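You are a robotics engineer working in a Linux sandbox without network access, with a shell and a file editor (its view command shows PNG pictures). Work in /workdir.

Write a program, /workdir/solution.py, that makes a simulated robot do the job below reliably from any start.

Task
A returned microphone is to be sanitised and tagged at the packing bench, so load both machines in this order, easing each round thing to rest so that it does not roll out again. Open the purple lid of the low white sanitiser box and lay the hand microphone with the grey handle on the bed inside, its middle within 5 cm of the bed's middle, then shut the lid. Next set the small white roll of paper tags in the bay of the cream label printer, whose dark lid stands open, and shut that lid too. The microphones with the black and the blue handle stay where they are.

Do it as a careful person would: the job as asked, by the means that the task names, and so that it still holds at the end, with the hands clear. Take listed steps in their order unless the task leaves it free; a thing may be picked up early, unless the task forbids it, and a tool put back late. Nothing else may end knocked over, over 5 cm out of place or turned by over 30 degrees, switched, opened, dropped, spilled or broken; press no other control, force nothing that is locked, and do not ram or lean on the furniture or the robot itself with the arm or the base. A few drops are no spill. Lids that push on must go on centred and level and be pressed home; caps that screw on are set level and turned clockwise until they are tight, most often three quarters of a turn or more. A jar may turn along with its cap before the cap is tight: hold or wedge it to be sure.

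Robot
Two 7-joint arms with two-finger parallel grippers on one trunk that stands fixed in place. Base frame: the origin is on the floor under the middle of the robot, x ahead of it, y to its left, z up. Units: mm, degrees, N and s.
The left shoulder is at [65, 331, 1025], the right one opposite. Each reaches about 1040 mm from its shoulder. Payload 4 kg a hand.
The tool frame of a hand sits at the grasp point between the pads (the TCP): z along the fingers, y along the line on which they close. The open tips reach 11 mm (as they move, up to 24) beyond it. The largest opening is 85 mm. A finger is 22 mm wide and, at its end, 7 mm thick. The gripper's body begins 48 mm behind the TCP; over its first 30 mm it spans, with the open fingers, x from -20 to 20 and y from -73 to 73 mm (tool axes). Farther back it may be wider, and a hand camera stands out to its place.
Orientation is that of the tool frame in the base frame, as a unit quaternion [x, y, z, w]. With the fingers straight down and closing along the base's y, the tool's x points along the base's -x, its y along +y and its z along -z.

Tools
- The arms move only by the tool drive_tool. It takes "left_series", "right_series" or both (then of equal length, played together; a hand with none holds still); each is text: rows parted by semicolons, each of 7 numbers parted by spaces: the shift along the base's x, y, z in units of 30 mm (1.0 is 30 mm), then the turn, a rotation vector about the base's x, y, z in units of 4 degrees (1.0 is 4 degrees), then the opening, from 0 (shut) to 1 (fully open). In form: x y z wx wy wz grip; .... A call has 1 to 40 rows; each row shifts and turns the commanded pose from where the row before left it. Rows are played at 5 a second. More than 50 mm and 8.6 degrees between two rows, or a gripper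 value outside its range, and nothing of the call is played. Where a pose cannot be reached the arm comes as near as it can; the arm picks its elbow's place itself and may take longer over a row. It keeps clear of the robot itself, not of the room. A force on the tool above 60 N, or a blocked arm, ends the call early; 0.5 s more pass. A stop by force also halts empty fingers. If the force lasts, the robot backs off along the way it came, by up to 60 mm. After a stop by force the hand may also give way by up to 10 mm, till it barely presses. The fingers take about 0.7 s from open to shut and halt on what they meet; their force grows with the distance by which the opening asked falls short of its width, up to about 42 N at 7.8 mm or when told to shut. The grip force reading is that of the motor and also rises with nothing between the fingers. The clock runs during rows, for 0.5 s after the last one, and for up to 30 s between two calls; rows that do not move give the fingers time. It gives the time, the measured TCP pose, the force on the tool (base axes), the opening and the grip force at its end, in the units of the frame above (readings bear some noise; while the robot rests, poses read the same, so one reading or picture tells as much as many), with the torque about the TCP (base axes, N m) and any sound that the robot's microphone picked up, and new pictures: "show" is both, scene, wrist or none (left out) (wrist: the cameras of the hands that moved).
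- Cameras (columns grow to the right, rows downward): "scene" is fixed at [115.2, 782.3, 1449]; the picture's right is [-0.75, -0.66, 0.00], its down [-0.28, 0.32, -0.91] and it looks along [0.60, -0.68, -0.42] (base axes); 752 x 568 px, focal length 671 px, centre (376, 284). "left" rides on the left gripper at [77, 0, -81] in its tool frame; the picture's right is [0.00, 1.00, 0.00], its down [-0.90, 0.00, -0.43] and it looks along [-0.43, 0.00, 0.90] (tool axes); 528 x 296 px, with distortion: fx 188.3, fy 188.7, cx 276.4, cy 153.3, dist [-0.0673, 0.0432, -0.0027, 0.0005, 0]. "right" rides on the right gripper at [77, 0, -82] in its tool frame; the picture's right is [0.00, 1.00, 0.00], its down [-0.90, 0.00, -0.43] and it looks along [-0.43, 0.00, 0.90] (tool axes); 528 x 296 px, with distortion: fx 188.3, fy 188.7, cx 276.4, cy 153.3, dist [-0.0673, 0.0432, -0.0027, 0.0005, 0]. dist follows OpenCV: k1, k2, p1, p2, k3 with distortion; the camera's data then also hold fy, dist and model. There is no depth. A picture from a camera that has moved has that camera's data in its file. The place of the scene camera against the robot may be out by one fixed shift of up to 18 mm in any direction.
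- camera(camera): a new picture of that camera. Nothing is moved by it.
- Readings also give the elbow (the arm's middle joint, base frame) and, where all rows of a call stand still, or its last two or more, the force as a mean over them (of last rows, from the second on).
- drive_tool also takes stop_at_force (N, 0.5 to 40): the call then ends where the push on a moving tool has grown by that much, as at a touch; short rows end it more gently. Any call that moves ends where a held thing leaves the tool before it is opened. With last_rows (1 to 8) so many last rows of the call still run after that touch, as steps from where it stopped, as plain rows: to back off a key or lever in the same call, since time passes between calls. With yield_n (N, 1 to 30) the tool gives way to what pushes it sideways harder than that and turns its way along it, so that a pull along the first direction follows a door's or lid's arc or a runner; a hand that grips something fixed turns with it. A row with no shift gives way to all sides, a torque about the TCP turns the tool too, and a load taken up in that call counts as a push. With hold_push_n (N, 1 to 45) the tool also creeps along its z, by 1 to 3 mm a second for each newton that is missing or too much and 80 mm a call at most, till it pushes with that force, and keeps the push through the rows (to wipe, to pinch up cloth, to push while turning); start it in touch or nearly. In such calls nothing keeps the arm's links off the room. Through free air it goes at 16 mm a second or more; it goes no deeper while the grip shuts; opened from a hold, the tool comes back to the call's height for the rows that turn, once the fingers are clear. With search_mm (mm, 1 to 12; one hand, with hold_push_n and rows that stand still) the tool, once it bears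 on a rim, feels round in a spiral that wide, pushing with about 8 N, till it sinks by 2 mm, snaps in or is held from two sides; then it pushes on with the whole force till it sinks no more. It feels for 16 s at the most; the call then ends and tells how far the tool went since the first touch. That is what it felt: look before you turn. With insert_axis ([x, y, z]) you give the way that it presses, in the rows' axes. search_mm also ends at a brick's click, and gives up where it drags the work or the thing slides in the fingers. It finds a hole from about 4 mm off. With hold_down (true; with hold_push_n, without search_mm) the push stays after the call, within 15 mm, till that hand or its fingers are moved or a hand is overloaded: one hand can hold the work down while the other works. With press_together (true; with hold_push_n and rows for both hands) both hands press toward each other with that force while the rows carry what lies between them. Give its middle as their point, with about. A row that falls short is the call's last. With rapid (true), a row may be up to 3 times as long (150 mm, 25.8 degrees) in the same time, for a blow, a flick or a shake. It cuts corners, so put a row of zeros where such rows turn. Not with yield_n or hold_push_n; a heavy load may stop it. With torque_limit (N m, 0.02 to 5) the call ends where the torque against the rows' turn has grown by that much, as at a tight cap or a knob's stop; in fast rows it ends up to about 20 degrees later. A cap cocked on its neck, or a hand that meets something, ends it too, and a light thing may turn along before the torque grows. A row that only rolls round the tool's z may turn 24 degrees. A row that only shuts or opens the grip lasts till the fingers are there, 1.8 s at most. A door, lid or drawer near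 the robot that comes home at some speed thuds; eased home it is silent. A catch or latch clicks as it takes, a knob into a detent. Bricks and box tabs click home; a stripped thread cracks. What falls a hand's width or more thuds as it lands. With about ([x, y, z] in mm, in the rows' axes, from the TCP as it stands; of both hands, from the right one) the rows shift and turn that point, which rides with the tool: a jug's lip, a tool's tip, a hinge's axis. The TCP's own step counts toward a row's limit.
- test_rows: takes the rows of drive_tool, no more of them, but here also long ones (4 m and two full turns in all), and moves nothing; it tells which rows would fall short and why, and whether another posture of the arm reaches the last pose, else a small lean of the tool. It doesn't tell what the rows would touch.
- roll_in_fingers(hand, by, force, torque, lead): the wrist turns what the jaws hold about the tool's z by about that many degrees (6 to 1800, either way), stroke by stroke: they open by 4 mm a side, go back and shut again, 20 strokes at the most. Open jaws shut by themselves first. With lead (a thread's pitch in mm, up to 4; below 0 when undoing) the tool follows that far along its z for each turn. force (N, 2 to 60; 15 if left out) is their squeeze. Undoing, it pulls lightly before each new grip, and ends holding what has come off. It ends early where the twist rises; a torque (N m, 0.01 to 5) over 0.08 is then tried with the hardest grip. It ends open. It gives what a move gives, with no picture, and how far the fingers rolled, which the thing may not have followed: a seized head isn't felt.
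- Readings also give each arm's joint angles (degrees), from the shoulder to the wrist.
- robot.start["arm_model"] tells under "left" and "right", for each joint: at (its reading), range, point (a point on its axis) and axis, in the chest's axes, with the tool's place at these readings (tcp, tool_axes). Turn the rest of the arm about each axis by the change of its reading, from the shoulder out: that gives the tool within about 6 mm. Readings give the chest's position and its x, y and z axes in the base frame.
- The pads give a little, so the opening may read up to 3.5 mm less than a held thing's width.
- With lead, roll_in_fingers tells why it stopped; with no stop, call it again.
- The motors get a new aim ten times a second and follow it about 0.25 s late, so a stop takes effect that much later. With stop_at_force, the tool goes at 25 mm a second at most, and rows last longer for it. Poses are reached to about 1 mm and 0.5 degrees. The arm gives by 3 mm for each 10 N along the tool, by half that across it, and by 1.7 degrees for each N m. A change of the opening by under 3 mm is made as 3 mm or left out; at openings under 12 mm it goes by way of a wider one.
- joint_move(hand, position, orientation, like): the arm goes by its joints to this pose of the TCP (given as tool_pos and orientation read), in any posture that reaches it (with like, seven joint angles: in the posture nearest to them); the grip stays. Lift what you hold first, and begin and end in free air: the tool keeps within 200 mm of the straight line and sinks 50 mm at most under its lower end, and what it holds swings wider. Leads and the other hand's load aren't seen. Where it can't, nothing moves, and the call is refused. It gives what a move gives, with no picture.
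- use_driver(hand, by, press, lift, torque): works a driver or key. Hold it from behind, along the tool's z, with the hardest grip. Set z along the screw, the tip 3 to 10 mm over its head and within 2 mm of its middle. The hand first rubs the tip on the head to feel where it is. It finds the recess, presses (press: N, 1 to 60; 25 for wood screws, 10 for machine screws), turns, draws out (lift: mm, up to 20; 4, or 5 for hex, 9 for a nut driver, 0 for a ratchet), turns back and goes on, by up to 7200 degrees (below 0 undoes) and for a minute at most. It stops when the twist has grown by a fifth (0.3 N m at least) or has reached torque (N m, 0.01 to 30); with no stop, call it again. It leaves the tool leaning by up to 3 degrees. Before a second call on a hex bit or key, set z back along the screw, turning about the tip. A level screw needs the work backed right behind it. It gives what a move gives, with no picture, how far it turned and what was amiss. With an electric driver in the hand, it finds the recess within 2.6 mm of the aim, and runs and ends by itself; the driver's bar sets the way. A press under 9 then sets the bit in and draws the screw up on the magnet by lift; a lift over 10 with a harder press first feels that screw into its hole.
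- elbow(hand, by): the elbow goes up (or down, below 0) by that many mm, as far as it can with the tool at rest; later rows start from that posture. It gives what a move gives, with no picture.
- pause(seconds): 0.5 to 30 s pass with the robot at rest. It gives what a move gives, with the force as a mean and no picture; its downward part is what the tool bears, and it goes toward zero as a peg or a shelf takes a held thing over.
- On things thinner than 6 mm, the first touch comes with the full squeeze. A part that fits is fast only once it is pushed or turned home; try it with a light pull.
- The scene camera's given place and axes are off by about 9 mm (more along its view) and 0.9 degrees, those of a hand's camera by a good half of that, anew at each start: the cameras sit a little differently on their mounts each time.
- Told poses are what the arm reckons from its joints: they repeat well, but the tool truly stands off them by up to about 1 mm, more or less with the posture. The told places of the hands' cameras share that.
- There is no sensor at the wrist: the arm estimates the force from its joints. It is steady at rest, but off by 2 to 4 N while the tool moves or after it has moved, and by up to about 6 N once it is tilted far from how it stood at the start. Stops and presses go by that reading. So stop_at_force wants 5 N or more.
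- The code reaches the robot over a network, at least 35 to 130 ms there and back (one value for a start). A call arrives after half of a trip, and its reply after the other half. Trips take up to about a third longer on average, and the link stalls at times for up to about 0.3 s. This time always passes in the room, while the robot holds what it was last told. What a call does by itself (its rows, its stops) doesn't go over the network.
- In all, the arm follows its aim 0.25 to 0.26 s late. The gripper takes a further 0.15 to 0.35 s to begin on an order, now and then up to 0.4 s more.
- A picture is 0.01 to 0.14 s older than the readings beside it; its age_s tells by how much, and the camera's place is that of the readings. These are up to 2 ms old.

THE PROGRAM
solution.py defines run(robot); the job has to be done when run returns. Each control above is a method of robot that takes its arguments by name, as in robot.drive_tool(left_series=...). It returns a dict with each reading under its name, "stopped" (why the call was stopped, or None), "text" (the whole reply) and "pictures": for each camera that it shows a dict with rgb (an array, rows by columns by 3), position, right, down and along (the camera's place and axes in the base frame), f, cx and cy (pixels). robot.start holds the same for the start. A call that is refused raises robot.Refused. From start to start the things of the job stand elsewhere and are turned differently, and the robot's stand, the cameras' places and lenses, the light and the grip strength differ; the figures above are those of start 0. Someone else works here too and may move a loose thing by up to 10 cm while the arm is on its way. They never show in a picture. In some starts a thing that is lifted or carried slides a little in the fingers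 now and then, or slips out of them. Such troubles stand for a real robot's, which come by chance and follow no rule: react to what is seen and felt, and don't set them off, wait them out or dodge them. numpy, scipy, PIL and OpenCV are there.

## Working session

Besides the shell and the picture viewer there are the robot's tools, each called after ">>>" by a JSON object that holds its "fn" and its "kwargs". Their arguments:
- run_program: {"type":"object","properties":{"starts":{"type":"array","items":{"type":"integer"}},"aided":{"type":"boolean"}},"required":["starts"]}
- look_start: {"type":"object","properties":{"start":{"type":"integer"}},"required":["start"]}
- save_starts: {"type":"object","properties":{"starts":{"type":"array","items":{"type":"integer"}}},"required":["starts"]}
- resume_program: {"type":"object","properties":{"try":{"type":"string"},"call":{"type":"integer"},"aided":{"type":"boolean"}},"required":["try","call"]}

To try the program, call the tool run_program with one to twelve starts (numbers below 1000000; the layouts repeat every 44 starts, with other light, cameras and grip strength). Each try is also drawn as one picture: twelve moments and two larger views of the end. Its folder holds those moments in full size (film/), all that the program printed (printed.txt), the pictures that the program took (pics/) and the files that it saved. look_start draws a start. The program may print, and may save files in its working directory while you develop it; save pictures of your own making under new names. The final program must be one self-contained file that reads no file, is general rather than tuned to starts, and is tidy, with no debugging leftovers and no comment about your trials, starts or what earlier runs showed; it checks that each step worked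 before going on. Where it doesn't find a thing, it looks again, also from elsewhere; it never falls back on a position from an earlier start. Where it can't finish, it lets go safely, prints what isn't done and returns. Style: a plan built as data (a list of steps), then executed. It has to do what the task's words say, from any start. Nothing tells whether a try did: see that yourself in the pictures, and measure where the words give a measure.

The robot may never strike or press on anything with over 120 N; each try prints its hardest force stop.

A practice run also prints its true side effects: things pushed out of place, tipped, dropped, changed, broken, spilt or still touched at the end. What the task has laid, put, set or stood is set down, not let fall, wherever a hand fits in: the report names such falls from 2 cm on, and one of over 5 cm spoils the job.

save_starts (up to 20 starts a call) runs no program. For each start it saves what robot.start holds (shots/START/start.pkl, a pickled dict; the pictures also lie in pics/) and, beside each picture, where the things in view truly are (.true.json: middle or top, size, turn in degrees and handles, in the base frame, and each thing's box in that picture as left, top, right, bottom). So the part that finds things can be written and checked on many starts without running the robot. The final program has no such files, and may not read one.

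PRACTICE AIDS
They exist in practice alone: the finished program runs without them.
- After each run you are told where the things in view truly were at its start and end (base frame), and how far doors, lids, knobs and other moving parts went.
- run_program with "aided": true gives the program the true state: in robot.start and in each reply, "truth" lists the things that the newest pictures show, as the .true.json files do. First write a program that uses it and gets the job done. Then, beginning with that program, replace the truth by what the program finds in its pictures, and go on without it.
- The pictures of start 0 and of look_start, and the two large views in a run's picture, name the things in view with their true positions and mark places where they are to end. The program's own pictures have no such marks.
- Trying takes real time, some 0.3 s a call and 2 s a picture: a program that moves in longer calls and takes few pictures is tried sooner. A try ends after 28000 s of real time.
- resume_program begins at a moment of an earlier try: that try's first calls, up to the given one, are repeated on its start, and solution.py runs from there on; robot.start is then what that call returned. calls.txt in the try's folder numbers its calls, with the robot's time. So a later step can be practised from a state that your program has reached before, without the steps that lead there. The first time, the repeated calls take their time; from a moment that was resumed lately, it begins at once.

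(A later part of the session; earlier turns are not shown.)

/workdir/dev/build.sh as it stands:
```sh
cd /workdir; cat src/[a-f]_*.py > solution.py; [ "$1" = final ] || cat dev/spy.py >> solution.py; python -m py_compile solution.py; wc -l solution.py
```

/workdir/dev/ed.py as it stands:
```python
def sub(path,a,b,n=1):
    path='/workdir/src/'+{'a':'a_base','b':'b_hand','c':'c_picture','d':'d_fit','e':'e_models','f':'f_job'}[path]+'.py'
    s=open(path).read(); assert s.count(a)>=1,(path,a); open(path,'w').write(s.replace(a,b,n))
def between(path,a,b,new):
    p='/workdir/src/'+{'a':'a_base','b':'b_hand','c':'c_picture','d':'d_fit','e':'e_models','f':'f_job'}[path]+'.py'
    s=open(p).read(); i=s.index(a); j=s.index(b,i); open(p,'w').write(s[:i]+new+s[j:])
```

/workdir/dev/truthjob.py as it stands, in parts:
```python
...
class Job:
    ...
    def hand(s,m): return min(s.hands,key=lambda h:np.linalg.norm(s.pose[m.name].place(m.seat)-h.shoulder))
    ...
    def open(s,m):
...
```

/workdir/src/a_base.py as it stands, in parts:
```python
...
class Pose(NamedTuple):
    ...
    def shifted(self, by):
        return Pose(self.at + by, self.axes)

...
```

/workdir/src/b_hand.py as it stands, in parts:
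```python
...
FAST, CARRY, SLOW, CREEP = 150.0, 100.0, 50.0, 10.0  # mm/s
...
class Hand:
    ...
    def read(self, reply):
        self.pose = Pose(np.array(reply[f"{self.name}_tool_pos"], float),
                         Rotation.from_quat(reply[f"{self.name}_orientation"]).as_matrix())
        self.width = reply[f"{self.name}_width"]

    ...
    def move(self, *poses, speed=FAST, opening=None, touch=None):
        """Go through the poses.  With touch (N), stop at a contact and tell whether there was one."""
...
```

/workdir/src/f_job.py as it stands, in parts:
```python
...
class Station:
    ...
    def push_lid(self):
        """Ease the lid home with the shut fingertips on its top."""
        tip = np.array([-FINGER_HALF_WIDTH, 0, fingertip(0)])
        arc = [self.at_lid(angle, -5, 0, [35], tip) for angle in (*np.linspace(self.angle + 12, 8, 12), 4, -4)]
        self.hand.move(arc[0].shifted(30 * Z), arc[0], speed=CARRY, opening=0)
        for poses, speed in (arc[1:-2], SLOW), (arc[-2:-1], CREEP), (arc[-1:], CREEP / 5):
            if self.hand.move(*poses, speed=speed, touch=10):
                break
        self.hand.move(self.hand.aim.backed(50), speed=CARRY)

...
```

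View /workdir/runs/012_start110/film.png

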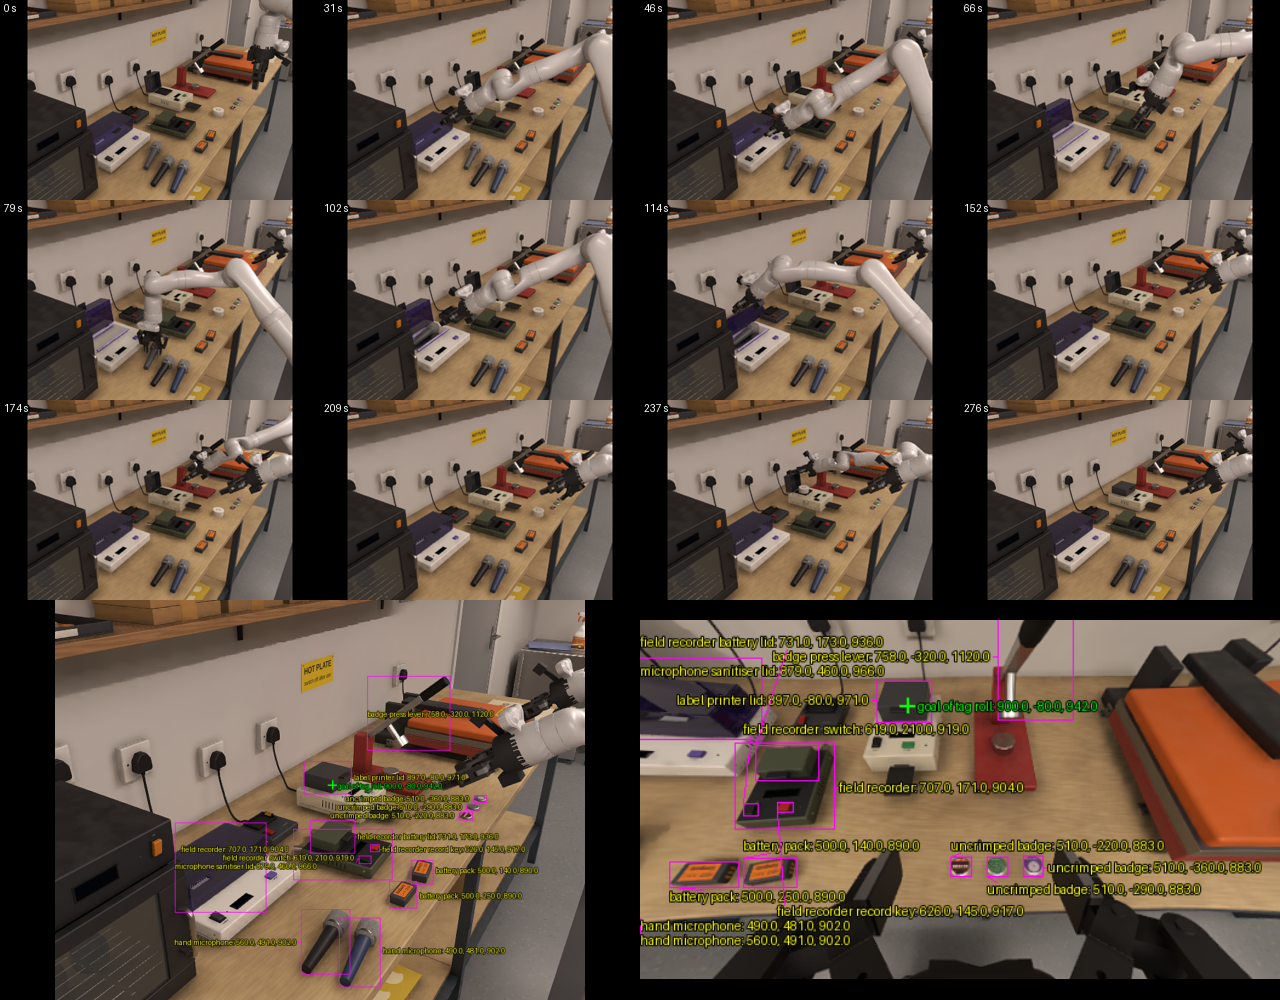

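```bash
cd /workdir && for s in 103 107 102; do grep -n "push_lid\|measure" runs/012_start$s/log.txt | cut -c1-230; echo; done
```

```text
19:   measure sanitiser 1.19 939.6 410.0 0.2 -0.1 ERR -0.4 -0.0 0.2 -0.1 cpu 1.2
26:   measure sanitiser 0.92 939.4 409.8 0.2 96.7 ERR -0.6 -0.2 0.2 -0.8 cpu 1.3
52:   measure sanitiser 0.92 939.7 410.1 0.2 96.9 ERR -0.3 0.1 0.2 -0.8 cpu 1.4
61:   measure sanitiser 1.06 939.5 409.9 0.3 46.4 ERR -0.5 -0.1 0.3 0.2 cpu 1.2
63:#48 t127 ld shut_lid.push_lid p 920.2 411.0 1077.6 F 2 -1 0 w 0.0 26 j 5 55 44 35 -51 55 23 el 407 308 1262  
64:#49 t132 ld shut_lid.push_lid p 828.4 409.7 1024.2 F 4 -2 0 w 0.0 26 j 11 47 45 59 -49 54 33 el 367 277 1308  
65:#50 t133 ld shut_lid.push_lid p 823.4 410.1 1017.2 F 4 -2 -1 w 0.0 26 j 11 46 44 61 -50 52 34 el 364 276 1311  
66:#51 t142 ld shut_lid.push_lid p 816.1 410.5 1009.7 F 6 -1 4 w 0.0 26 j 12 45 43 65 -50 50 36 el 358 275 1317  {'heard': 'thud'}
67:#52 t144 ld shut_lid.push_lid p 815.3 410.5 1009.8 F 6 -1 5 w 0.0 26 j 12 45 43 65 -50 49 37 el 357 274 1318  
68:#53 t145 ld shut_lid.push_lid p 784.4 410.2 1043.3 F 1 -2 -1 w 0.0 26 j 14 40 45 68 -47 52 36 el 328 272 1344  
71:   measure sanitiser 1.18 939.6 410.3 0.3 -0.1 ERR -0.4 0.3 0.3 -0.1 cpu 1.2
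90:   measure printer 0.98 950.9 -127.7 0.8 100.4 ERR 0.9 2.3 0.8 0.4 cpu 1.7
116:   measure printer 0.90 950.6 -127.0 0.7 100.2 ERR 0.6 3.0 0.7 0.2 cpu 1.6
125:   measure printer 1.18 951.2 -126.7 0.9 41.2 ERR 1.2 2.3 0.9 -0.1 cpu 1.7
127:#96 t229 rd shut_lid.push_lid p 917.0 -128.6 1069.3 F 1 -1 0 w 0.0 28 j 7 59 -41 32 55 53 -32 el 416 -296 1246  
128:#97 t233 rd shut_lid.push_lid p 858.0 -128.8 1024.6 F 1 -0 -0 w 0.0 28 j 7 57 -41 36 52 63 -32 el 410 -293 1255  
129:#98 t234 rd shut_lid.push_lid p 854.2 -128.3 1017.7 F 1 -0 1 w 0.0 29 j 6 57 -42 38 54 62 -34 el 410 -298 1256  
130:#99 t242 rd shut_lid.push_lid p 848.8 -128.7 1010.7 F 5 0 8 w 0.0 26 j 5 56 -42 44 54 59 -38 el 405 -306 1265  {'heard': 'thud'}
131:#100 t243 rd shut_lid.push_lid p 817.6 -129.4 1042.5 F 2 -0 0 w 0.0 28 j 4 51 -42 48 52 61 -38 el 383 -314 1294  
134:   measure printer 1.30 950.9 -126.6 1.0 -0.2 ERR 0.9 2.4 1.0 -0.2 cpu 1.6

19:   measure sanitiser 1.19 939.2 457.3 -0.1 -0.1 ERR -0.8 -2.7 -0.1 -0.1 cpu 1.5
26:   measure sanitiser 1.16 938.7 457.2 -0.1 96.6 ERR -1.3 -2.8 -0.1 -0.3 cpu 1.2
52:   measure sanitiser 1.05 938.8 457.4 -0.1 96.7 ERR -1.2 -2.6 -0.1 -0.3 cpu 1.2
61:   measure sanitiser 1.07 938.7 457.6 -0.1 45.5 ERR -1.3 -2.4 -0.1 0.3 cpu 1.1
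63:#48 t132 ld shut_lid.push_lid p 918.9 457.4 1079.1 F 1 -1 3 w 0.0 23 j 0 56 45 34 -54 56 27 el 410 334 1258  
64:#49 t137 ld shut_lid.push_lid p 828.2 458.3 1026.5 F 2 0 2 w 0.0 23 j 6 48 45 56 -53 57 38 el 376 305 1302  
65:#50 t138 ld shut_lid.push_lid p 823.5 458.7 1018.3 F 1 -1 2 w 0.0 23 j 6 48 45 58 -53 55 39 el 374 304 1304  
66:#51 t147 ld shut_lid.push_lid p 816.2 459.1 1009.7 F 3 0 4 w 0.0 19 j 7 47 44 62 -54 53 41 el 369 301 1309  {'heard': 'thud'}
67:#52 t149 ld shut_lid.push_lid p 815.8 459.1 1009.6 F 4 -0 6 w 0.0 19 j 7 47 44 63 -54 52 42 el 368 301 1310  
68:#53 t150 ld shut_lid.push_lid p 784.2 458.9 1045.3 F 2 0 2 w 0.0 23 j 8 41 45 66 -50 54 41 el 339 297 1338  
71:   measure sanitiser 1.19 939.2 458.2 -0.2 0.5 ERR -0.8 -1.8 -0.2 0.5 cpu 1.3
90:   measure printer 1.24 949.3 -81.1 -0.7 98.9 ERR -0.7 -1.1 -0.7 -1.1 cpu 1.8
116:   measure printer 1.10 949.2 -81.0 -0.8 99.1 ERR -0.8 -1.0 -0.8 -0.9 cpu 1.9
125:   measure printer 1.08 949.9 -82.4 -1.1 43.5 ERR -0.1 -1.4 -0.6 0.1 cpu 1.4
127:#96 t236 rd shut_lid.push_lid p 918.7 -83.6 1068.8 F -1 1 -1 w 0.0 21 j 10 60 -44 32 63 51 -40 el 419 -274 1237  
128:#97 t240 rd shut_lid.push_lid p 855.8 -80.3 1023.8 F 1 3 -0 w 0.0 21 j 12 60 -43 33 58 65 -39 el 414 -259 1241  
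129:#98 t242 rd shut_lid.push_lid p 852.9 -80.1 1017.2 F -0 2 -1 w 0.0 21 j 13 60 -43 32 58 66 -39 el 416 -257 1238  
130:#99 t249 rd shut_lid.push_lid p 850.4 -80.3 1011.2 F 3 4 6 w 0.0 19 j 12 60 -42 34 58 65 -40 el 415 -259 1240  {'heard': 'thud'}
131:#100 t251 rd shut_lid.push_lid p 819.4 -79.9 1043.4 F 1 3 -1 w 0.0 20 j 12 55 -42 39 56 67 -42 el 395 -268 1272  
134:   measure printer 1.18 949.8 -82.7 -1.2 -0.0 ERR -0.2 -1.7 -0.6 -0.0 cpu 1.6

19:   measure sanitiser 1.27 939.1 410.9 0.2 -0.1 ERR -0.9 0.9 0.2 -0.1 cpu 1.3
26:   measure sanitiser 1.03 938.3 409.2 0.1 96.6 ERR -1.7 -0.8 0.1 0.1 cpu 1.4
52:   measure sanitiser 1.01 938.6 410.9 0.3 96.1 ERR -1.4 0.9 0.3 -0.6 cpu 1.3
61:   measure sanitiser 1.10 938.6 411.8 0.2 47.7 ERR -1.4 1.8 0.2 0.3 cpu 1.2
63:#48 t124 ld shut_lid.push_lid p 923.3 410.7 1079.8 F -1 -3 -1 w 0.0 32 j 5 55 44 35 -51 54 23 el 407 308 1262  
64:#49 t129 ld shut_lid.push_lid p 828.5 410.4 1026.7 F 1 -2 0 w 0.0 32 j 10 47 44 58 -49 54 32 el 366 280 1309  
65:#50 t130 ld shut_lid.push_lid p 823.6 410.6 1019.8 F -0 -1 -0 w 0.0 31 j 11 46 44 61 -49 53 34 el 363 279 1312  
66:#51 t139 ld shut_lid.push_lid p 816.2 410.4 1009.6 F 0 -2 3 w 0.0 34 j 12 46 45 64 -51 51 36 el 360 272 1314  
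67:#52 t141 ld shut_lid.push_lid p 815.2 410.8 1009.6 F 2 -2 4 w 0.0 34 j 12 46 44 65 -52 50 37 el 358 273 1316  
68:#53 t142 ld shut_lid.push_lid p 784.9 410.6 1046.0 F -1 -2 -0 w 0.0 32 j 14 40 46 68 -48 52 36 el 329 270 1343  
71:   measure sanitiser 1.22 939.1 411.1 0.3 -0.1 ERR -0.9 1.1 0.3 -0.1 cpu 1.2
90:   measure printer 1.28 950.7 -128.9 0.3 102.2 ERR 0.7 1.1 0.3 2.2 cpu 1.4
116:   measure printer 1.13 951.2 -128.5 0.3 101.4 ERR 1.2 1.5 0.3 1.4 cpu 1.6
125:   measure printer 1.20 951.4 -129.0 0.3 40.4 ERR 1.4 1.0 0.3 -0.4 cpu 1.5
127:#96 t224 rd shut_lid.push_lid p 915.9 -130.3 1069.1 F 0 -1 -1 w 0.0 27 j 6 60 -46 31 59 55 -32 el 420 -300 1241  
128:#97 t228 rd shut_lid.push_lid p 858.5 -129.6 1024.4 F 1 0 0 w 0.0 26 j 7 58 -44 35 56 64 -34 el 414 -295 1249  
129:#98 t229 rd shut_lid.push_lid p 855.5 -129.4 1017.7 F -0 -1 -0 w 0.0 26 j 6 58 -44 38 56 63 -35 el 413 -298 1252  
130:#99 t237 rd shut_lid.push_lid p 849.2 -129.4 1011.1 F 4 1 7 w 0.0 34 j 5 57 -44 43 56 60 -38 el 408 -307 1260  
131:#100 t238 rd shut_lid.push_lid p 818.0 -129.9 1043.7 F 0 -0 -0 w 0.0 26 j 3 52 -46 47 56 63 -40 el 388 -318 1288  
134:   measure printer 1.28 951.5 -128.9 0.3 -0.3 ERR 1.5 1.1 0.3 -0.3 cpu 1.3
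```

```bash
cd /workdir && for s in 109 110; do grep -n "load\|sight\|follow\|grip\|Could\|withdraw" runs/012_start$s/log.txt | cut -c1-210 | sed 's/ j .*el [-0-9 ]*/ /'; echo; done
```

```text
27:#21 t68 ld load.search p 507.0 409.7 1128.1 F 0 1 2 w 85.2 0 
28:#22 pic 7 left load.search
29:   sight at 672.7 505.9 902.0 yaw 104 tilt 0 ERR -0.7 1.5 0.0 yaw -1 true tilt 1 cpu 4.2 | 0.90(560 440 902)q-0.50 h-0.03 0.87(673 506 902)q-0.19 h-0.09 0.87(490 430 902)q-0.30 h-0.46 0.50(670 158 902)q-0.14
30:   grip hold 15.0 0.0 12.7 take lean 0 hd -76 cost 1.9 put lean 28 hd 90 cost 4.5 cpu 0.8
31:#23 t76 ld load.take p 619.9 519.9 1040.2 F -0 -0 1 w 85.2 0 
32:#24 t78 ld load.take p 668.8 520.4 990.8 F -2 -0 1 w 50.4 0 
33:#25 pic 8 left load.take.follow
34:   follow 1.00 0.78 moved 1.4 at 674.1 506.0 902.0 yaw 105 tilt 0 ERR -1.0 0.2 0.0 yaw -0 true tilt 1
35:#26 t82 ld load.take p 670.0 520.0 915.4 F 0 0 2 w 50.4 0 
36:#27 pic 9 left load.take.follow
37:   follow 0.18 0.09 moved 5.4 None true [([683.0, 428.0, 902.0], 106.0, 1), ([560.0, 441.0, 902.0], -85.0, 1), ([490.0, 431.0, 902.0], -80.0, 1)]
38:Could not lay the grey microphone on the bed: the grey microphone is no longer where it was seen.
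39:#28 t83 ld withdraw.let_go.grip p 669.9 520.1 915.7 F 1 0 2 w 60.5 0 
40:#29 t86 ld withdraw.let_go p 670.5 520.2 965.8 F 2 0 1 w 60.5 0 
41:#30 t89 ld withdraw p 419.6 249.9 1201.6 F 1 -2 1 w 60.5 0 
42:#31 t90 lj withdraw.unwind p 419.8 249.5 1200.1 F 1 -2 2 w 60.5 0 
43:#32 t91 rd withdraw p 420.5 -249.5 1199.7 F -0 -2 -4 w 85.2 0 
44:#33 t92 rj withdraw.unwind p 420.5 -249.5 1199.7 F 0 -2 -4 w 85.2 0 
45:#34 t94 ld load.search p 507.5 410.7 1128.7 F -1 -3 0 w 85.2 0 
46:#35 pic 10 left load.search
47:   sight at 680.6 428.1 902.0 yaw 105 tilt 0 ERR 0.7 2.3 0.0 yaw -1 true tilt 1 cpu 4.0 | 0.94(681 428 902)q-0.19 h-0.08 0.83(490 430 902)q-0.30 h-0.47 0.66(564 440 902)q-0.58 h0.09 0.50(561 442 927)q-0.59 h
48:   grip hold 15.0 0.0 12.7 take lean 0 hd 105 cost 1.9 put lean 28 hd -90 cost 4.7 cpu 0.7
49:#36 t103 ld load.take p 626.6 443.7 1039.2 F -1 1 2 w 85.2 0 
50:#37 t104 ld load.take p 677.0 443.6 990.2 F 1 0 2 w 50.4 0 
51:#38 pic 11 left load.take.follow
52:   follow 0.93 0.85 moved 1.4 at 682.0 427.8 902.0 yaw 106 tilt 0 ERR 0.1 1.0 0.0 yaw -0 true tilt 1
53:#39 t108 ld load.take p 677.8 443.2 913.7 F 0 -0 3 w 50.4 0 
54:#40 pic 12 left load.take.follow
55:   follow 0.88 0.90 moved 0.3 at 681.9 427.6 902.0 yaw 106 tilt 0 ERR -0.1 1.1 -0.0 yaw -0 true tilt 1
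56:#41 t110 ld load.take.grip p 677.4 443.5 914.5 F 1 -1 2 w 31.7 44 
57:#42 t112 ld load.put p 677.8 443.4 987.2 F -0 1 -2 w 31.7 44 
58:#43 t121 ld load.put p 813.4 396.0 987.2 F -3 -0 -2 w 31.7 44 
59:#44 t122 ld load.put p 873.7 395.8 987.3 F -2 -1 -2 w 31.7 44 
60:#45 pic 13 left load.put
61:   follow 1.00 0.83 moved 2.4 at 879.6 410.3 975.1 yaw -91 tilt 28 ERR 1.7 0.6 -0.9 yaw -1 true tilt 28
62:#46 t124 ld load.put p 863.5 395.8 972.9 F -2 -1 -1 w 31.7 43 
63:#47 t127 ld load.put p 863.5 396.3 956.2 F 0 0 2 w 31.7 44 stopped in row 12 (left hand): the force on the tool changed by as much as  
64:#48 t129 ld put.let_go.grip p 863.8 396.3 956.9 F 2 1 5 w 42.5 0 
65:#49 t131 ld load.put.let_go p 839.5 394.5 1000.0 F -1 0 -0 w 42.5 0 
66:#50 t134 ld load.search p 784.2 408.6 1064.7 F 1 -3 1 w 84.7 0 
67:#51 pic 14 left load.search
68:   sight at 879.1 413.1 942.0 yaw -89 tilt 0 ERR -0.1 -1.9 0.0 yaw 0 true tilt 1 cpu 4.7 | 0.91(879 413 942)q-0.17 h-0.10 0.53(874 394 961)q0.18 h-1.02 0.53(935 438 902)q0.05 h0.12 0.52(938 398 902)q-0.02 h0
74:#56 t148 ld shut_lid.pull_lid.grip p 1000.9 409.9 1057.2 F 0 -0 2 w 43.9 17 
76:#58 t153 ld shut_lid.pull_lid.grip p 887.5 408.6 1070.8 F -1 -3 1 w 61.7 0 
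81:   sight at 877.5 413.1 942.0 yaw -89 tilt 0 ERR -0.1 -3.5 0.0 yaw -0 true tilt 1 cpu 2.9 | 0.82(877 413 942)q-0.15 h-0.09 0.66(887 409 926)q-0.13 h-0.10 0.61(902 456 902)q-0.01 h-0.00 0.58(877 459 942)q-0.2
91:   sight None true [([881.0, 413.0, 942.0], -89.0, 1), ([560.0, 441.0, 902.0], -85.0, 1), ([490.0, 431.0, 902.0], -80.0, 1)] cpu 2.4 | 0.53(827 357 942)q0.38 h-0.11 0.51(837 352 918)q0.38 h-0.11 0.50(828 358
110:#83 t218 rd load.search p 518.3 -128.6 1129.2 F 1 -2 -3 w 85.2 0 
111:#84 pic 24 right load.search
112:   sight at 588.7 -66.0 909.2 yaw -0 tilt 6 ERR -1.2 -3.0 14.2 yaw 0 true tilt 0 cpu 1.1 | 1.00(589 -66 909) 0.99(591 -62 895) 0.48(618 98 957) 0.46(713 -128 895)
113:   grip hold -5.6 -3.2 15.2 take lean 34 hd 33 cost 3.5 put lean 38 hd 10 cost 3.9 cpu 0.1
114:#85 t221 rd load.take p 495.7 -84.3 1037.5 F 0 1 -3 w 85.2 0 
115:#86 t222 rd load.take p 545.4 -84.0 987.7 F -3 -0 -3 w 81.1 0 
116:#87 pic 25 right load.take.follow
117:   follow 1.00 1.00 1.00 moved 14.8 at 590.3 -62.1 895.0 yaw -0 tilt 0 ERR 0.3 0.9 -0.0 yaw 0 true tilt 0
118:#88 t224 rd load.take p 545.3 -89.3 969.7 F -2 0 -3 w 81.1 0 
119:#89 pic 26 right load.take.follow
120:   follow 1.00 1.00 1.00 moved 0.1 at 590.2 -62.1 895.0 yaw -0 tilt 0 ERR 0.2 0.9 -0.0 yaw 0 true tilt 0
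121:#90 t227 rd load.take p 585.5 -66.0 909.5 F -3 -0 -2 w 81.1 0 
122:#91 pic 27 right load.take.follow
123:   follow 1.00 1.00 1.00 moved 0.5 at 590.7 -62.2 895.0 yaw -0 tilt 0 ERR 0.7 0.8 -0.0 yaw 0 true tilt 0
124:#92 t229 rd load.take.grip p 585.5 -66.2 910.3 F -3 0 -1 w 61.9 44 
125:#93 t232 rd load.put p 585.6 -66.3 1005.2 F -1 0 -5 w 61.9 44 
126:#94 t236 rd load.put p 894.7 -130.8 1005.4 F -1 1 -5 w 61.9 44 
127:#95 pic 28 right load.put
128:   follow 0.93 1.00 1.00 moved 0.7 at 900.8 -129.0 989.4 yaw -20 tilt 2 ERR 0.4 1.3 -0.6 yaw 0 true tilt 0
129:#96 t237 rd load.put p 894.7 -131.2 991.0 F -0 -1 -5 w 61.9 44 
130:#97 t240 rd load.put p 895.1 -132.1 973.5 F 0 -2 -2 w 61.9 44 stopped in row 13 (right hand): the force on the tool changed by as much as 
131:#98 t242 rd put.let_go.grip p 895.1 -131.7 972.7 F 0 -1 -3 w 72.7 0 
132:#99 t243 rd load.put.let_go p 864.2 -136.0 1012.2 F 0 -0 -3 w 72.7 0 
133:#100 t245 rd load.search p 795.5 -128.2 1065.0 F -0 0 -2 w 85.2 0 
134:#101 pic 29 right load.search
135:   sight at 900.5 -129.6 957.0 yaw -0 tilt 0 ERR 0.5 1.4 0.0 yaw 0 true tilt 0 cpu 1.3 | 0.96(901 -130 957) 0.37(888 56 959) 0.33(798 -391 885) 0.25(885 -274 957)
141:#106 t256 rd shut_lid.pull_lid.grip p 995.0 -130.0 1057.1 F -0 -2 -3 w 43.9 17 
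143:#108 t260 rd shut_lid.pull_lid.grip p 897.5 -128.4 1064.1 F -0 0 -4 w 62.4 0 
148:   sight None true [([901.0, -131.0, 957.0], -53.0, 0)] cpu 1.0 | 0.41(894 -129 940) 0.32(899 50 957) 0.32(772 -147 908) 0.32(711 -128 895)
157:   sight None true [([901.0, -131.0, 957.0], -53.0, 0)] cpu 1.0 | 0.39(897 51 957) 0.35(771 -147 909) 0.29(772 -97 940) 0.29(911 -313 895)
159:Both machines are loaded and shut.

27:#21 t66 ld load.search p 508.9 460.2 1129.6 F -0 -1 1 w 84.7 0 
28:#22 pic 7 left load.search
29:   sight at 648.1 431.9 902.0 yaw -75 tilt 0 ERR -1.8 0.6 0.0 yaw 1 true tilt 1 cpu 3.9 | 0.98(561 492 902)q-0.51 h-0.03 0.92(648 432 902)q-0.20 h-0.09 0.89(491 482 902)q-0.28 h-0.45 0.51(673 214 902)q-0.18 
30:   grip hold 15.0 0.0 14.7 take lean 0 hd 104 cost 1.9 put lean 32 hd 90 cost 4.8 cpu 0.7
31:#23 t74 ld load.take p 601.6 418.9 1042.1 F -1 -1 -1 w 84.7 0 
32:#24 t76 ld load.take p 651.4 419.6 991.6 F 0 0 1 w 49.9 0 
33:#25 pic 8 left load.take.follow
34:   follow 1.00 0.78 moved 1.2 at 649.2 431.4 902.0 yaw -76 tilt 0 ERR -1.0 1.5 0.0 yaw -0 true tilt 1
35:#26 t79 ld load.take p 652.3 418.3 917.0 F 0 0 0 w 49.9 0 
36:#27 pic 9 left load.take.follow
37:   follow 1.00 0.83 moved 0.4 at 649.4 431.0 902.0 yaw -76 tilt 0 ERR -0.7 1.6 0.0 yaw -0 true tilt 1
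38:#28 t81 ld load.take.grip p 652.1 418.3 917.4 F -1 0 2 w 31.2 40 
39:#29 t83 ld load.put p 652.3 418.8 990.1 F -0 -1 -4 w 31.2 40 
40:#30 t86 ld load.put p 873.4 447.7 987.7 F 0 -0 -3 w 31.2 40 
41:#31 pic 10 left load.put
42:   follow 1.00 0.67 moved 1.5 at 883.4 460.8 974.9 yaw -89 tilt 32 ERR -0.8 1.4 -0.1 yaw 1 true tilt 27
43:#32 t88 ld load.put p 858.9 450.3 973.1 F 1 -1 -3 w 31.2 40 
44:#33 t91 ld load.put p 859.8 450.2 957.3 F 2 -1 -1 w 31.2 40 stopped in row 12 (left hand): the force on the tool changed by as much as  
45:#34 t92 ld put.let_go.grip p 860.4 449.7 958.4 F 4 -1 1 w 40.7 0 
46:#35 t94 ld load.put.let_go p 833.4 451.4 999.8 F 1 -1 0 w 41.1 0 
47:#36 t97 ld load.search p 786.4 460.5 1066.4 F 0 -0 0 w 85.1 0 
48:#37 pic 11 left load.search
49:   sight at 879.9 463.0 942.0 yaw -90 tilt 0 ERR -2.0 0.9 0.0 yaw 0 true tilt 1 cpu 4.2 | 0.94(880 463 942)q-0.18 h-0.09 0.68(890 504 902)q-0.25 h-0.00 0.64(857 505 890)q-0.02 h0.00 0.54(935 448 902)q-0.17 h
55:#42 t110 ld shut_lid.pull_lid.grip p 1004.2 459.9 1056.3 F 1 -3 0 w 44.0 20 
57:#44 t114 ld shut_lid.pull_lid.grip p 889.9 461.6 1073.0 F 1 -0 0 w 62.7 0 
62:   sight at 877.9 462.7 942.0 yaw -90 tilt 0 ERR -1.7 -1.1 -0.0 yaw 0 true tilt 1 cpu 2.7 | 0.84(878 463 942)q-0.17 h-0.09 0.49(855 463 902)q-0.29 h0.15 0.47(914 589 942)q0.09 h-0.25 0.47(877 515 942)q-0.28 
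72:   sight None true [([879.0, 461.0, 942.0], -90.0, 1), ([560.0, 491.0, 902.0], -85.0, 1), ([490.0, 481.0, 902.0], -80.0, 1)] cpu 3.1 | 0.62(862 418 942)q-0.15 h0.07 0.57(861 504 942)q-0.13 h0.08 0.55(845 529
91:#69 t178 rd load.search p 516.8 -81.8 1128.8 F 1 1 -0 w 85.1 0 
92:#70 pic 21 right load.search
93:   sight at 555.9 -101.3 895.0 yaw 0 tilt 0 ERR -0.1 -0.3 0.0 yaw 0 true tilt 0 cpu 1.2 | 1.00(556 -101 895) 0.43(627 128 895) 0.41(687 -81 895) 0.40(710 -81 895)
94:   grip hold -6.6 -2.4 15.1 take lean 41 hd 20 cost 4.2 put lean 41 hd 20 cost 4.2 cpu 0.1
95:#71 t181 rd load.take p 453.5 -120.9 1015.9 F 0 -1 -0 w 85.1 0 
96:#72 t183 rd load.take p 504.0 -121.1 966.5 F -1 -2 -2 w 81.2 0 
97:#73 pic 22 right load.take.follow
98:   follow 0.94 1.00 1.00 moved 0.4 at 555.6 -101.6 895.0 yaw 0 tilt 0 ERR -0.4 -0.6 0.0 yaw 0 true tilt 0
99:#74 t186 rd load.take p 549.6 -103.8 909.7 F 0 -1 -2 w 81.2 0 
100:#75 pic 23 right load.take.follow
101:   follow 1.00 1.00 1.00 moved 0.4 at 556.1 -101.8 895.0 yaw 0 tilt 0 ERR 0.1 -0.8 -0.0 yaw 0 true tilt 0
102:#76 t188 rd load.take.grip p 549.5 -103.9 910.0 F 0 -1 -1 w 62.0 40 
103:#77 t189 rd load.put p 549.4 -103.7 963.3 F -1 -0 -2 w 49.3 0 stopped in row 6 (right hand): the held thing left the tool; the commanded  
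104:Could not set the tag roll in the bay: it slipped out of the right hand.
105:#78 t190 ld withdraw p 419.9 249.8 1199.4 F 2 -1 -0 w 84.7 0 
106:#79 t191 lj withdraw.unwind p 419.9 249.8 1199.4 F 2 -1 -0 w 84.7 0 
107:#80 t192 rd withdraw.let_go.grip p 549.6 -103.7 963.1 F -1 -0 -2 w 59.2 0 
108:#81 t193 rd withdraw.let_go p 518.4 -114.7 1001.6 F -1 -0 -2 w 59.2 0 
109:#82 t197 rd withdraw p 419.1 -249.8 1200.3 F -1 0 -2 w 59.2 0 
110:#83 t204 rj withdraw.unwind p 420.2 -249.6 1200.1 F 1 -1 -3 w 59.2 0 
111:#84 t206 rd load.search p 516.2 -81.3 1128.5 F -1 0 -1 w 85.1 0 
112:#85 pic 24 right load.search
113:   sight at 554.6 -99.0 895.0 yaw 0 tilt 0 ERR -0.4 0.0 0.0 yaw 0 true tilt 0 cpu 1.1 | 1.00(555 -99 895) 0.32(627 128 895) 0.30(708 -80 895) 0.30(666 -81 971)
114:   grip hold -6.1 -3.5 15.1 take lean 41 hd 30 cost 4.2 put lean 41 hd 20 cost 4.2 cpu 0.1
115:#86 t209 rd load.take p 455.9 -127.7 1017.2 F -1 -1 -0 w 85.1 0 
116:#87 t210 rd load.take p 505.9 -127.7 965.8 F -2 -0 -2 w 81.2 0 
117:#88 pic 25 right load.take.follow
118:   follow 0.88 1.00 1.00 moved 0.4 at 554.4 -99.3 895.0 yaw 0 tilt 0 ERR -0.6 -0.3 0.0 yaw 0 true tilt 0
119:#89 t214 rd load.take p 548.5 -103.7 909.6 F -0 -3 -2 w 81.2 0 
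120:#90 pic 26 right load.take.follow
121:   follow 1.00 1.00 1.00 moved 0.5 at 554.8 -99.0 895.0 yaw 0 tilt 0 ERR -0.2 -0.0 -0.0 yaw 0 true tilt 0
122:#91 t215 rd load.take.grip p 548.0 -103.5 910.0 F -1 -3 -1 w 61.6 40 
123:#92 t218 rd load.put p 547.9 -103.3 1005.1 F 0 -1 -3 w 61.6 40 
124:#93 t222 rd load.put p 893.1 -83.2 1005.2 F 0 -0 -3 w 61.6 40 
125:#94 pic 27 right load.put
126:   follow 0.83 1.00 1.00 moved 5.5 at 900.7 -80.6 984.8 yaw -10 tilt 2 ERR -0.2 -0.7 0.8 yaw 0 true tilt 1
127:#95 t223 rd load.put p 891.3 -82.9 995.2 F -1 0 -3 w 61.6 39 
128:#96 t226 rd load.put p 891.3 -83.0 979.4 F -1 -0 -2 w 61.6 40 stopped in row 13 (right hand): the force on the tool changed by as much as 
129:#97 t228 rd put.let_go.grip p 891.3 -83.0 979.2 F -1 0 -2 w 71.5 0 
130:#98 t230 rd load.put.let_go p 859.7 -94.6 1016.5 F -1 1 -2 w 71.5 0 
131:#99 t231 rd load.search p 794.2 -80.8 1065.5 F 1 1 -2 w 85.1 0 
132:#100 pic 28 right load.search
133:   sight at 899.2 -80.2 957.0 yaw 0 tilt 0 ERR -0.8 -0.2 0.0 yaw 0 true tilt 0 cpu 1.3 | 0.91(899 -80 957) 0.33(799 -343 884) 0.32(879 106 953) 0.29(898 138 895)
139:#105 t242 rd shut_lid.pull_lid.grip p 996.0 -80.3 1054.1 F -1 -2 -2 w 44.0 20 
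141:#107 t246 rd shut_lid.pull_lid.grip p 896.3 -80.7 1064.9 F -1 0 -1 w 62.5 0 
146:   sight None true [([900.0, -80.0, 957.0], -17.0, 0)] cpu 1.2 | 0.46(890 -81 945) 0.44(765 -98 957) 0.40(895 98 957) 0.31(914 -264 895)
155:   sight None true [([900.0, -80.0, 957.0], -17.0, 0)] cpu 1.1 | 0.35(895 99 957) 0.34(710 -81 895) 0.28(886 -53 957) 0.27(866 -232 957)
157:Both machines are loaded and shut.
```

```bash
cd /workdir && python dev/sum.py 010 | grep -o "^[0-9]* \|push:thud\|[a-z]*:click\|S:1.00e[0-9]*" | tr '\n' ' '; echo; python dev/sum.py 011 | grep -o "^[0-9]* \|push:thud\|[a-z]*:click\|S:1.00e[0-9]*" | tr '\n' ' '; echo; grep -h "push_lid" runs/011_start9[024]/log.txt | cut -c1-230| sed 's/ j .*el [-0-9 ]*/ /'
```

```text
89  push:thud S:1.00e1 push:thud 91  push:thud S:1.00e3 push:thud 93  push:thud S:1.00e3 push:thud 
90  push:thud 92  S:1.00e1 94  push:thud 95  push:thud 96  S:1.00e2 push:thud 97  S:1.00e2 push:thud 98  S:1.00e0 S:1.00e1 99  S:1.00e1 100  S:1.00e1 101  S:1.00e1 push:thud 
#70 t169 ld shut_lid.push_lid p 918.3 409.2 1077.9 F 0 -3 3 w 0.0 29 
#71 t174 ld shut_lid.push_lid p 827.6 409.7 1025.1 F 2 -2 3 w 0.0 29 
#72 t182 ld shut_lid.push_lid p 817.6 409.6 1009.8 F 4 -2 9 w 0.0 26 
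#73 t183 ld shut_lid.push_lid p 817.5 409.6 1009.8 F 5 -2 10 w 0.0 26 
#74 t185 ld shut_lid.push_lid p 785.8 409.7 1042.0 F 2 -4 0 w 0.0 29 
#132 t291 rd shut_lid.push_lid p 917.2 -131.5 1069.4 F 1 2 0 w 0.0 28 
#133 t295 rd shut_lid.push_lid p 857.1 -130.0 1023.6 F -2 1 -1 w 0.0 27 
#134 t302 rd shut_lid.push_lid p 850.2 -129.7 1011.0 F 1 1 7 w 0.0 26 {'heard': 'thud'}
#135 t303 rd shut_lid.push_lid p 819.2 -129.6 1043.1 F 1 1 -2 w 0.0 27 
#48 t117 rd shut_lid.push_lid p 900.2 -397.4 1078.5 F -2 3 -1 w 0.0 16 
#49 t122 rd shut_lid.push_lid p 839.8 -331.4 1026.7 F -2 2 -0 w 0.0 16 
#50 t130 rd shut_lid.push_lid p 832.5 -322.9 1009.8 F -1 2 2 w 0.0 12 stopped in row 40 (right hand): the force on the tool changed by as much as 
#51 t132 rd shut_lid.push_lid p 812.9 -303.7 1049.7 F 1 2 -0 w 0.0 16 
#94 t210 rd shut_lid.push_lid p 528.2 -783.4 1071.3 F -0 4 0 w 0.0 18 
#95 t214 rd shut_lid.push_lid p 477.2 -732.7 1023.2 F -1 2 -0 w 0.0 18 
#96 t221 rd shut_lid.push_lid p 472.4 -727.9 1010.9 F -2 2 1 w 0.0 12 stopped in row 32 (right hand): the force on the tool changed by as much as 
#97 t222 rd shut_lid.push_lid p 452.3 -708.0 1050.7 F -1 3 -0 w 0.0 17 
#61 t154 ld shut_lid.push_lid p 919.9 458.4 1077.6 F -1 -1 -0 w 0.0 19 
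#62 t159 ld shut_lid.push_lid p 829.0 458.9 1025.1 F 1 -3 0 w 0.0 17 
#63 t167 ld shut_lid.push_lid p 818.3 459.5 1008.9 F 4 -0 6 w 0.0 15 
#64 t168 ld shut_lid.push_lid p 817.8 459.5 1008.9 F 4 1 6 w 0.0 14 
#65 t170 ld shut_lid.push_lid p 786.7 459.2 1042.7 F -1 -0 -2 w 0.0 20 
#108 t249 rd shut_lid.push_lid p 918.6 -79.7 1069.4 F -2 -0 2 w 0.0 19 
#109 t253 rd shut_lid.push_lid p 857.5 -78.8 1024.2 F -1 0 1 w 0.0 19 
#110 t260 rd shut_lid.push_lid p 850.8 -78.9 1011.6 F 0 -2 9 w 0.0 14 {'heard': 'thud'}
#111 t261 rd shut_lid.push_lid p 820.8 -79.3 1045.0 F -0 2 1 w 0.0 19 
```

```bash
cd /workdir && sed -n 45,54p runs/012_start103/calls.txt | cut -c1-160; cat > solution.py <<'E'
def run(robot):
    def angle():
        t=robot.camera(camera='left')['truth']
        return [x['now'] for x in t if x['name']=='microphone sanitiser lid']
    print(angle())
    for i in range(16):
        r=robot.drive_tool(left_series='; '.join(['%.4f 0 %.4f 0 0 0 0'%(-0.2/30,-0.4/30)]*3))
        print(i,r['left_tool_pos'],r['left_contact_force'],r.get('heard'),angle())
E
```

```text
45 118.2 s drive_tool
46 119.8 s drive_tool
47 119.9 s camera
48 126.6 s drive_tool
49 131.6 s drive_tool
50 133.2 s drive_tool
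51 141.8 s drive_tool
52 143.7 s drive_tool
53 145.0 s drive_tool
54 146.2 s drive_tool
```

>>> {"fn": "resume_program", "kwargs": {"try": "012_start103", "call": 49, "aided": true}}

```text
start 103: the program ran to its end; ended at 152 s after 33 calls; force stops 0; side effects: uv box lid is still touched; picture: runs/013_start103/film.png
truly, at the start (base frame, mm): microphone sanitiser lid middle [879.0, 410.0, 966.0], turned to -0.0 degrees (shut 0.0, open 100.0); hand microphone middle [670.0, 501.0, 902.0], turned -107.0 degrees; tag roll middle [591.0, -38.0, 895.0], turned -24.0 degrees; label printer roll bay top [900.0, -130.0, 942.0], turned -90.0 degrees; label printer lid middle [986.0, -130.0, 992.0], turned to 100.0 degrees (shut 0.0, open 100.0); battery pack middle [500.0, 90.0, 890.0], turned -80.0 degrees; uncrimped badge middle [510.0, -270.0, 883.0], turned -90.0 degrees; battery pack middle [500.0, 200.0, 890.0], turned -90.0 degrees; field recorder record key middle [626.0, 95.0, 917.0], slid to -0.0 (shut 0.0, open 3.0); hand microphone middle [490.0, 431.0, 902.0], turned -80.0 degrees; uncrimped badge middle [510.0, -340.0, 883.0], turned -90.0 degrees; field recorder  switch middle [619.0, 160.0, 919.0], turned to -7.0 degrees (shut -7.0, open 7.0)
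truly, at the end (base frame, mm): microphone sanitiser lid middle [879.0, 410.0, 966.0], turned to -0.0 degrees (shut 0.0, open 100.0); tag roll middle [591.0, -38.0, 895.0], turned -24.0 degrees; label printer roll bay top [900.0, -130.0, 942.0], turned -90.0 degrees; label printer lid middle [986.0, -130.0, 992.0], turned to 100.0 degrees (shut 0.0, open 100.0); microphone sanitiser middle [840.0, 410.0, 905.0], turned -90.0 degrees; microphone sanitiser start key middle [765.0, 340.0, 922.0], slid to -0.0 (shut 0.0, open 3.0); microphone sanitiser power switch middle [765.0, 520.0, 924.0], turned to -7.0 degrees (shut -7.0, open 7.0); microphone sanitiser cord middle [1062.0, 382.0, 959.0]; pack charger  switch middle [900.0, 165.0, 912.0], turned to -7.0 degrees (shut -7.0, open 7.0); hand microphone middle [560.0, 441.0, 902.0], turned -85.0 degrees; field recorder battery lid middle [731.0, 123.0, 936.0], turned to -0.0 degrees (shut 0.0, open 100.0); microphone sanitiser plug middle [1122.0, 370.0, 1131.0], turned -90.0 degrees; pack charger middle [930.0, 130.0, 901.0], turned -90.0 degrees; uncrimped badge middle [510.0, -270.0, 883.0], turned -90.0 degrees; dry cabinet cord middle [1082.0, 613.0, 979.0]; field recorder  switch middle [619.0, 160.0, 919.0], turned to -7.0 degrees (shut -7.0, open 7.0)
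truly, parts that move: microphone sanitiser lid turns from 0 (shut) to 100 (open) degrees: -0 at the start, -0 to 97.9 on the way, -0 at the end; label printer lid turns from 0 (shut) to 100 (open) degrees: 100 at the start, 100 to 100 on the way, 100 at the end; field recorder record key slides from 0 (shut) to 3 (open) mm: -0 at the start, -0 to -0 on the way, -0 at the end; field recorder  switch turns from -7 (shut) to 7 (open) degrees: -7 at the start, -7 to -7 on the way, -7 at the end; field recorder battery lid turns from 0 (shut) to 100 (open) degrees: -0 at the start, -0 to -0 on the way, -0 at the end; badge press lever turns from -42 (shut) to 0 (open) degrees: -42 at the start, -42 to -42 on the way, -42 at the end; microphone sanitiser start key slides from 0 (shut) to 3 (open) mm: -0 at the start, -0 to -0 on the way, -0 at the end; microphone sanitiser power switch turns from -7 (shut) to 7 (open) degrees: -7 at the start, -7 to -7 on the way, -7 at the end
[7.2]
0 [827.7, 410.6, 1023.6] [3.2, -1.3, -0.7] None [6.5]
1 [827.6, 410.5, 1022.5] [3.0, -1.4, -0.2] None [6.5]
2 [826.2, 410.2, 1021.2] [2.3, -0.8, -1.2] None [5.6]
3 [826.1, 409.8, 1019.7] [2.7, -0.8, -1.1] None [5.0]
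4 [825.2, 410.4, 1018.6] [2.9, -0.5, -0.5] None [4.4]
5 [825.1, 410.5, 1017.5] [3.4, -0.9, 0.0] None [3.9]
6 [823.8, 410.1, 1016.3] [3.3, -0.1, 0.3] None [3.0]
7 [823.7, 410.2, 1015.3] [2.8, 0.3, 0.7] None [2.7]
8 [822.9, 410.5, 1014.4] [3.4, -0.6, 1.3] None [1.9]
9 [822.9, 410.4, 1012.5] [2.9, -0.5, 1.3] None [1.2]
10 [821.5, 409.9, 1011.2] [1.8, -0.7, -0.1] None [0.6]
11 [820.9, 410.4, 1010.1] [1.6, -0.6, -0.1] None [-0.0]
12 [821.1, 410.3, 1010.0] [1.8, -0.5, 1.5] None [-0.0]
13 [820.6, 410.4, 1009.9] [3.3, -1.0, 2.2] None [-0.0]
14 [820.3, 410.4, 1009.9] [3.8, -0.3, 2.6] None [-0.0]
15 [820.1, 410.4, 1009.9] [4.4, -0.3, 4.3] None [-0.0]
```

```bash
cd /workdir && python - <<'E'
exec(open('dev/ed.py').read())
sub('f','''for angle in (*np.linspace(self.angle + 12, 8, 12), 4, -4)]
        self.hand.move(arc[0].shifted(30 * Z), arc[0], speed=CARRY, opening=0)
        for poses, speed in (arc[1:-2], SLOW), (arc[-2:-1], CREEP), (arc[-1:], CREEP / 5):
            if self.hand.move(*poses, speed=speed, touch=10):
                break
''','''for angle in (*np.linspace(self.angle + 12, 8, 12), -4)]
        self.hand.move(arc[0].shifted(30 * Z), arc[0], speed=CARRY, opening=0)
        if not self.hand.move(*arc[1:-1], speed=SLOW, touch=10):
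            self.hand.move(arc[-1], speed=CREEP / 3.5, touch=10)
''')
E
sh dev/build.sh; grep -h -B3 "slipped out" runs/011_*/log.txt | cut -c1-200| sed 's/ j .*el [-0-9 ]*/ /'
```

```text
1040 solution.py
   follow 1.00 0.84 moved 0.6 at 677.1 502.7 902.0 yaw -83 tilt 0 ERR 0.4 1.0 0.0 yaw 0 true tilt 1
#39 t108 ld load.take.grip p 677.9 487.4 913.9 F -0 1 1 w 31.3 45 
#40 t109 ld load.put p 677.9 487.9 976.7 F -0 1 -0 w 19.2 0 stopped in row 7 (left hand): the held thing left the tool; the commanded p 
Could not lay the grey microphone on the bed: it slipped out of the left hand.
--
   follow 1.00 1.00 1.00 moved 0.6 at 615.9 -38.5 895.0 yaw 0 tilt 0 ERR 0.9 0.5 -0.0 yaw 0 true tilt 0
#97 t226 rd load.take.grip p 610.5 -42.2 910.3 F -2 2 1 w 61.9 36 
#98 t228 rd load.put p 609.5 -41.9 991.1 F -1 2 1 w 49.2 0 stopped in row 9 (right hand): the held thing left the tool; the commanded  
Could not set the tag roll in the bay: it slipped out of the right hand.
--
#75 t177 rd load.take.grip p 521.6 -181.2 909.5 F 0 0 -0 w 61.6 28 
#76 t180 rd load.put p 521.6 -181.4 1004.6 F -0 -0 -1 w 61.6 28 
#77 t181 rd load.put p 625.5 -165.0 1004.0 F 1 -1 0 w 49.1 0 stopped in row 6 (right hand): the held thing left the tool; the commanded  
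Could not set the tag roll in the bay: it slipped out of the right hand.
```

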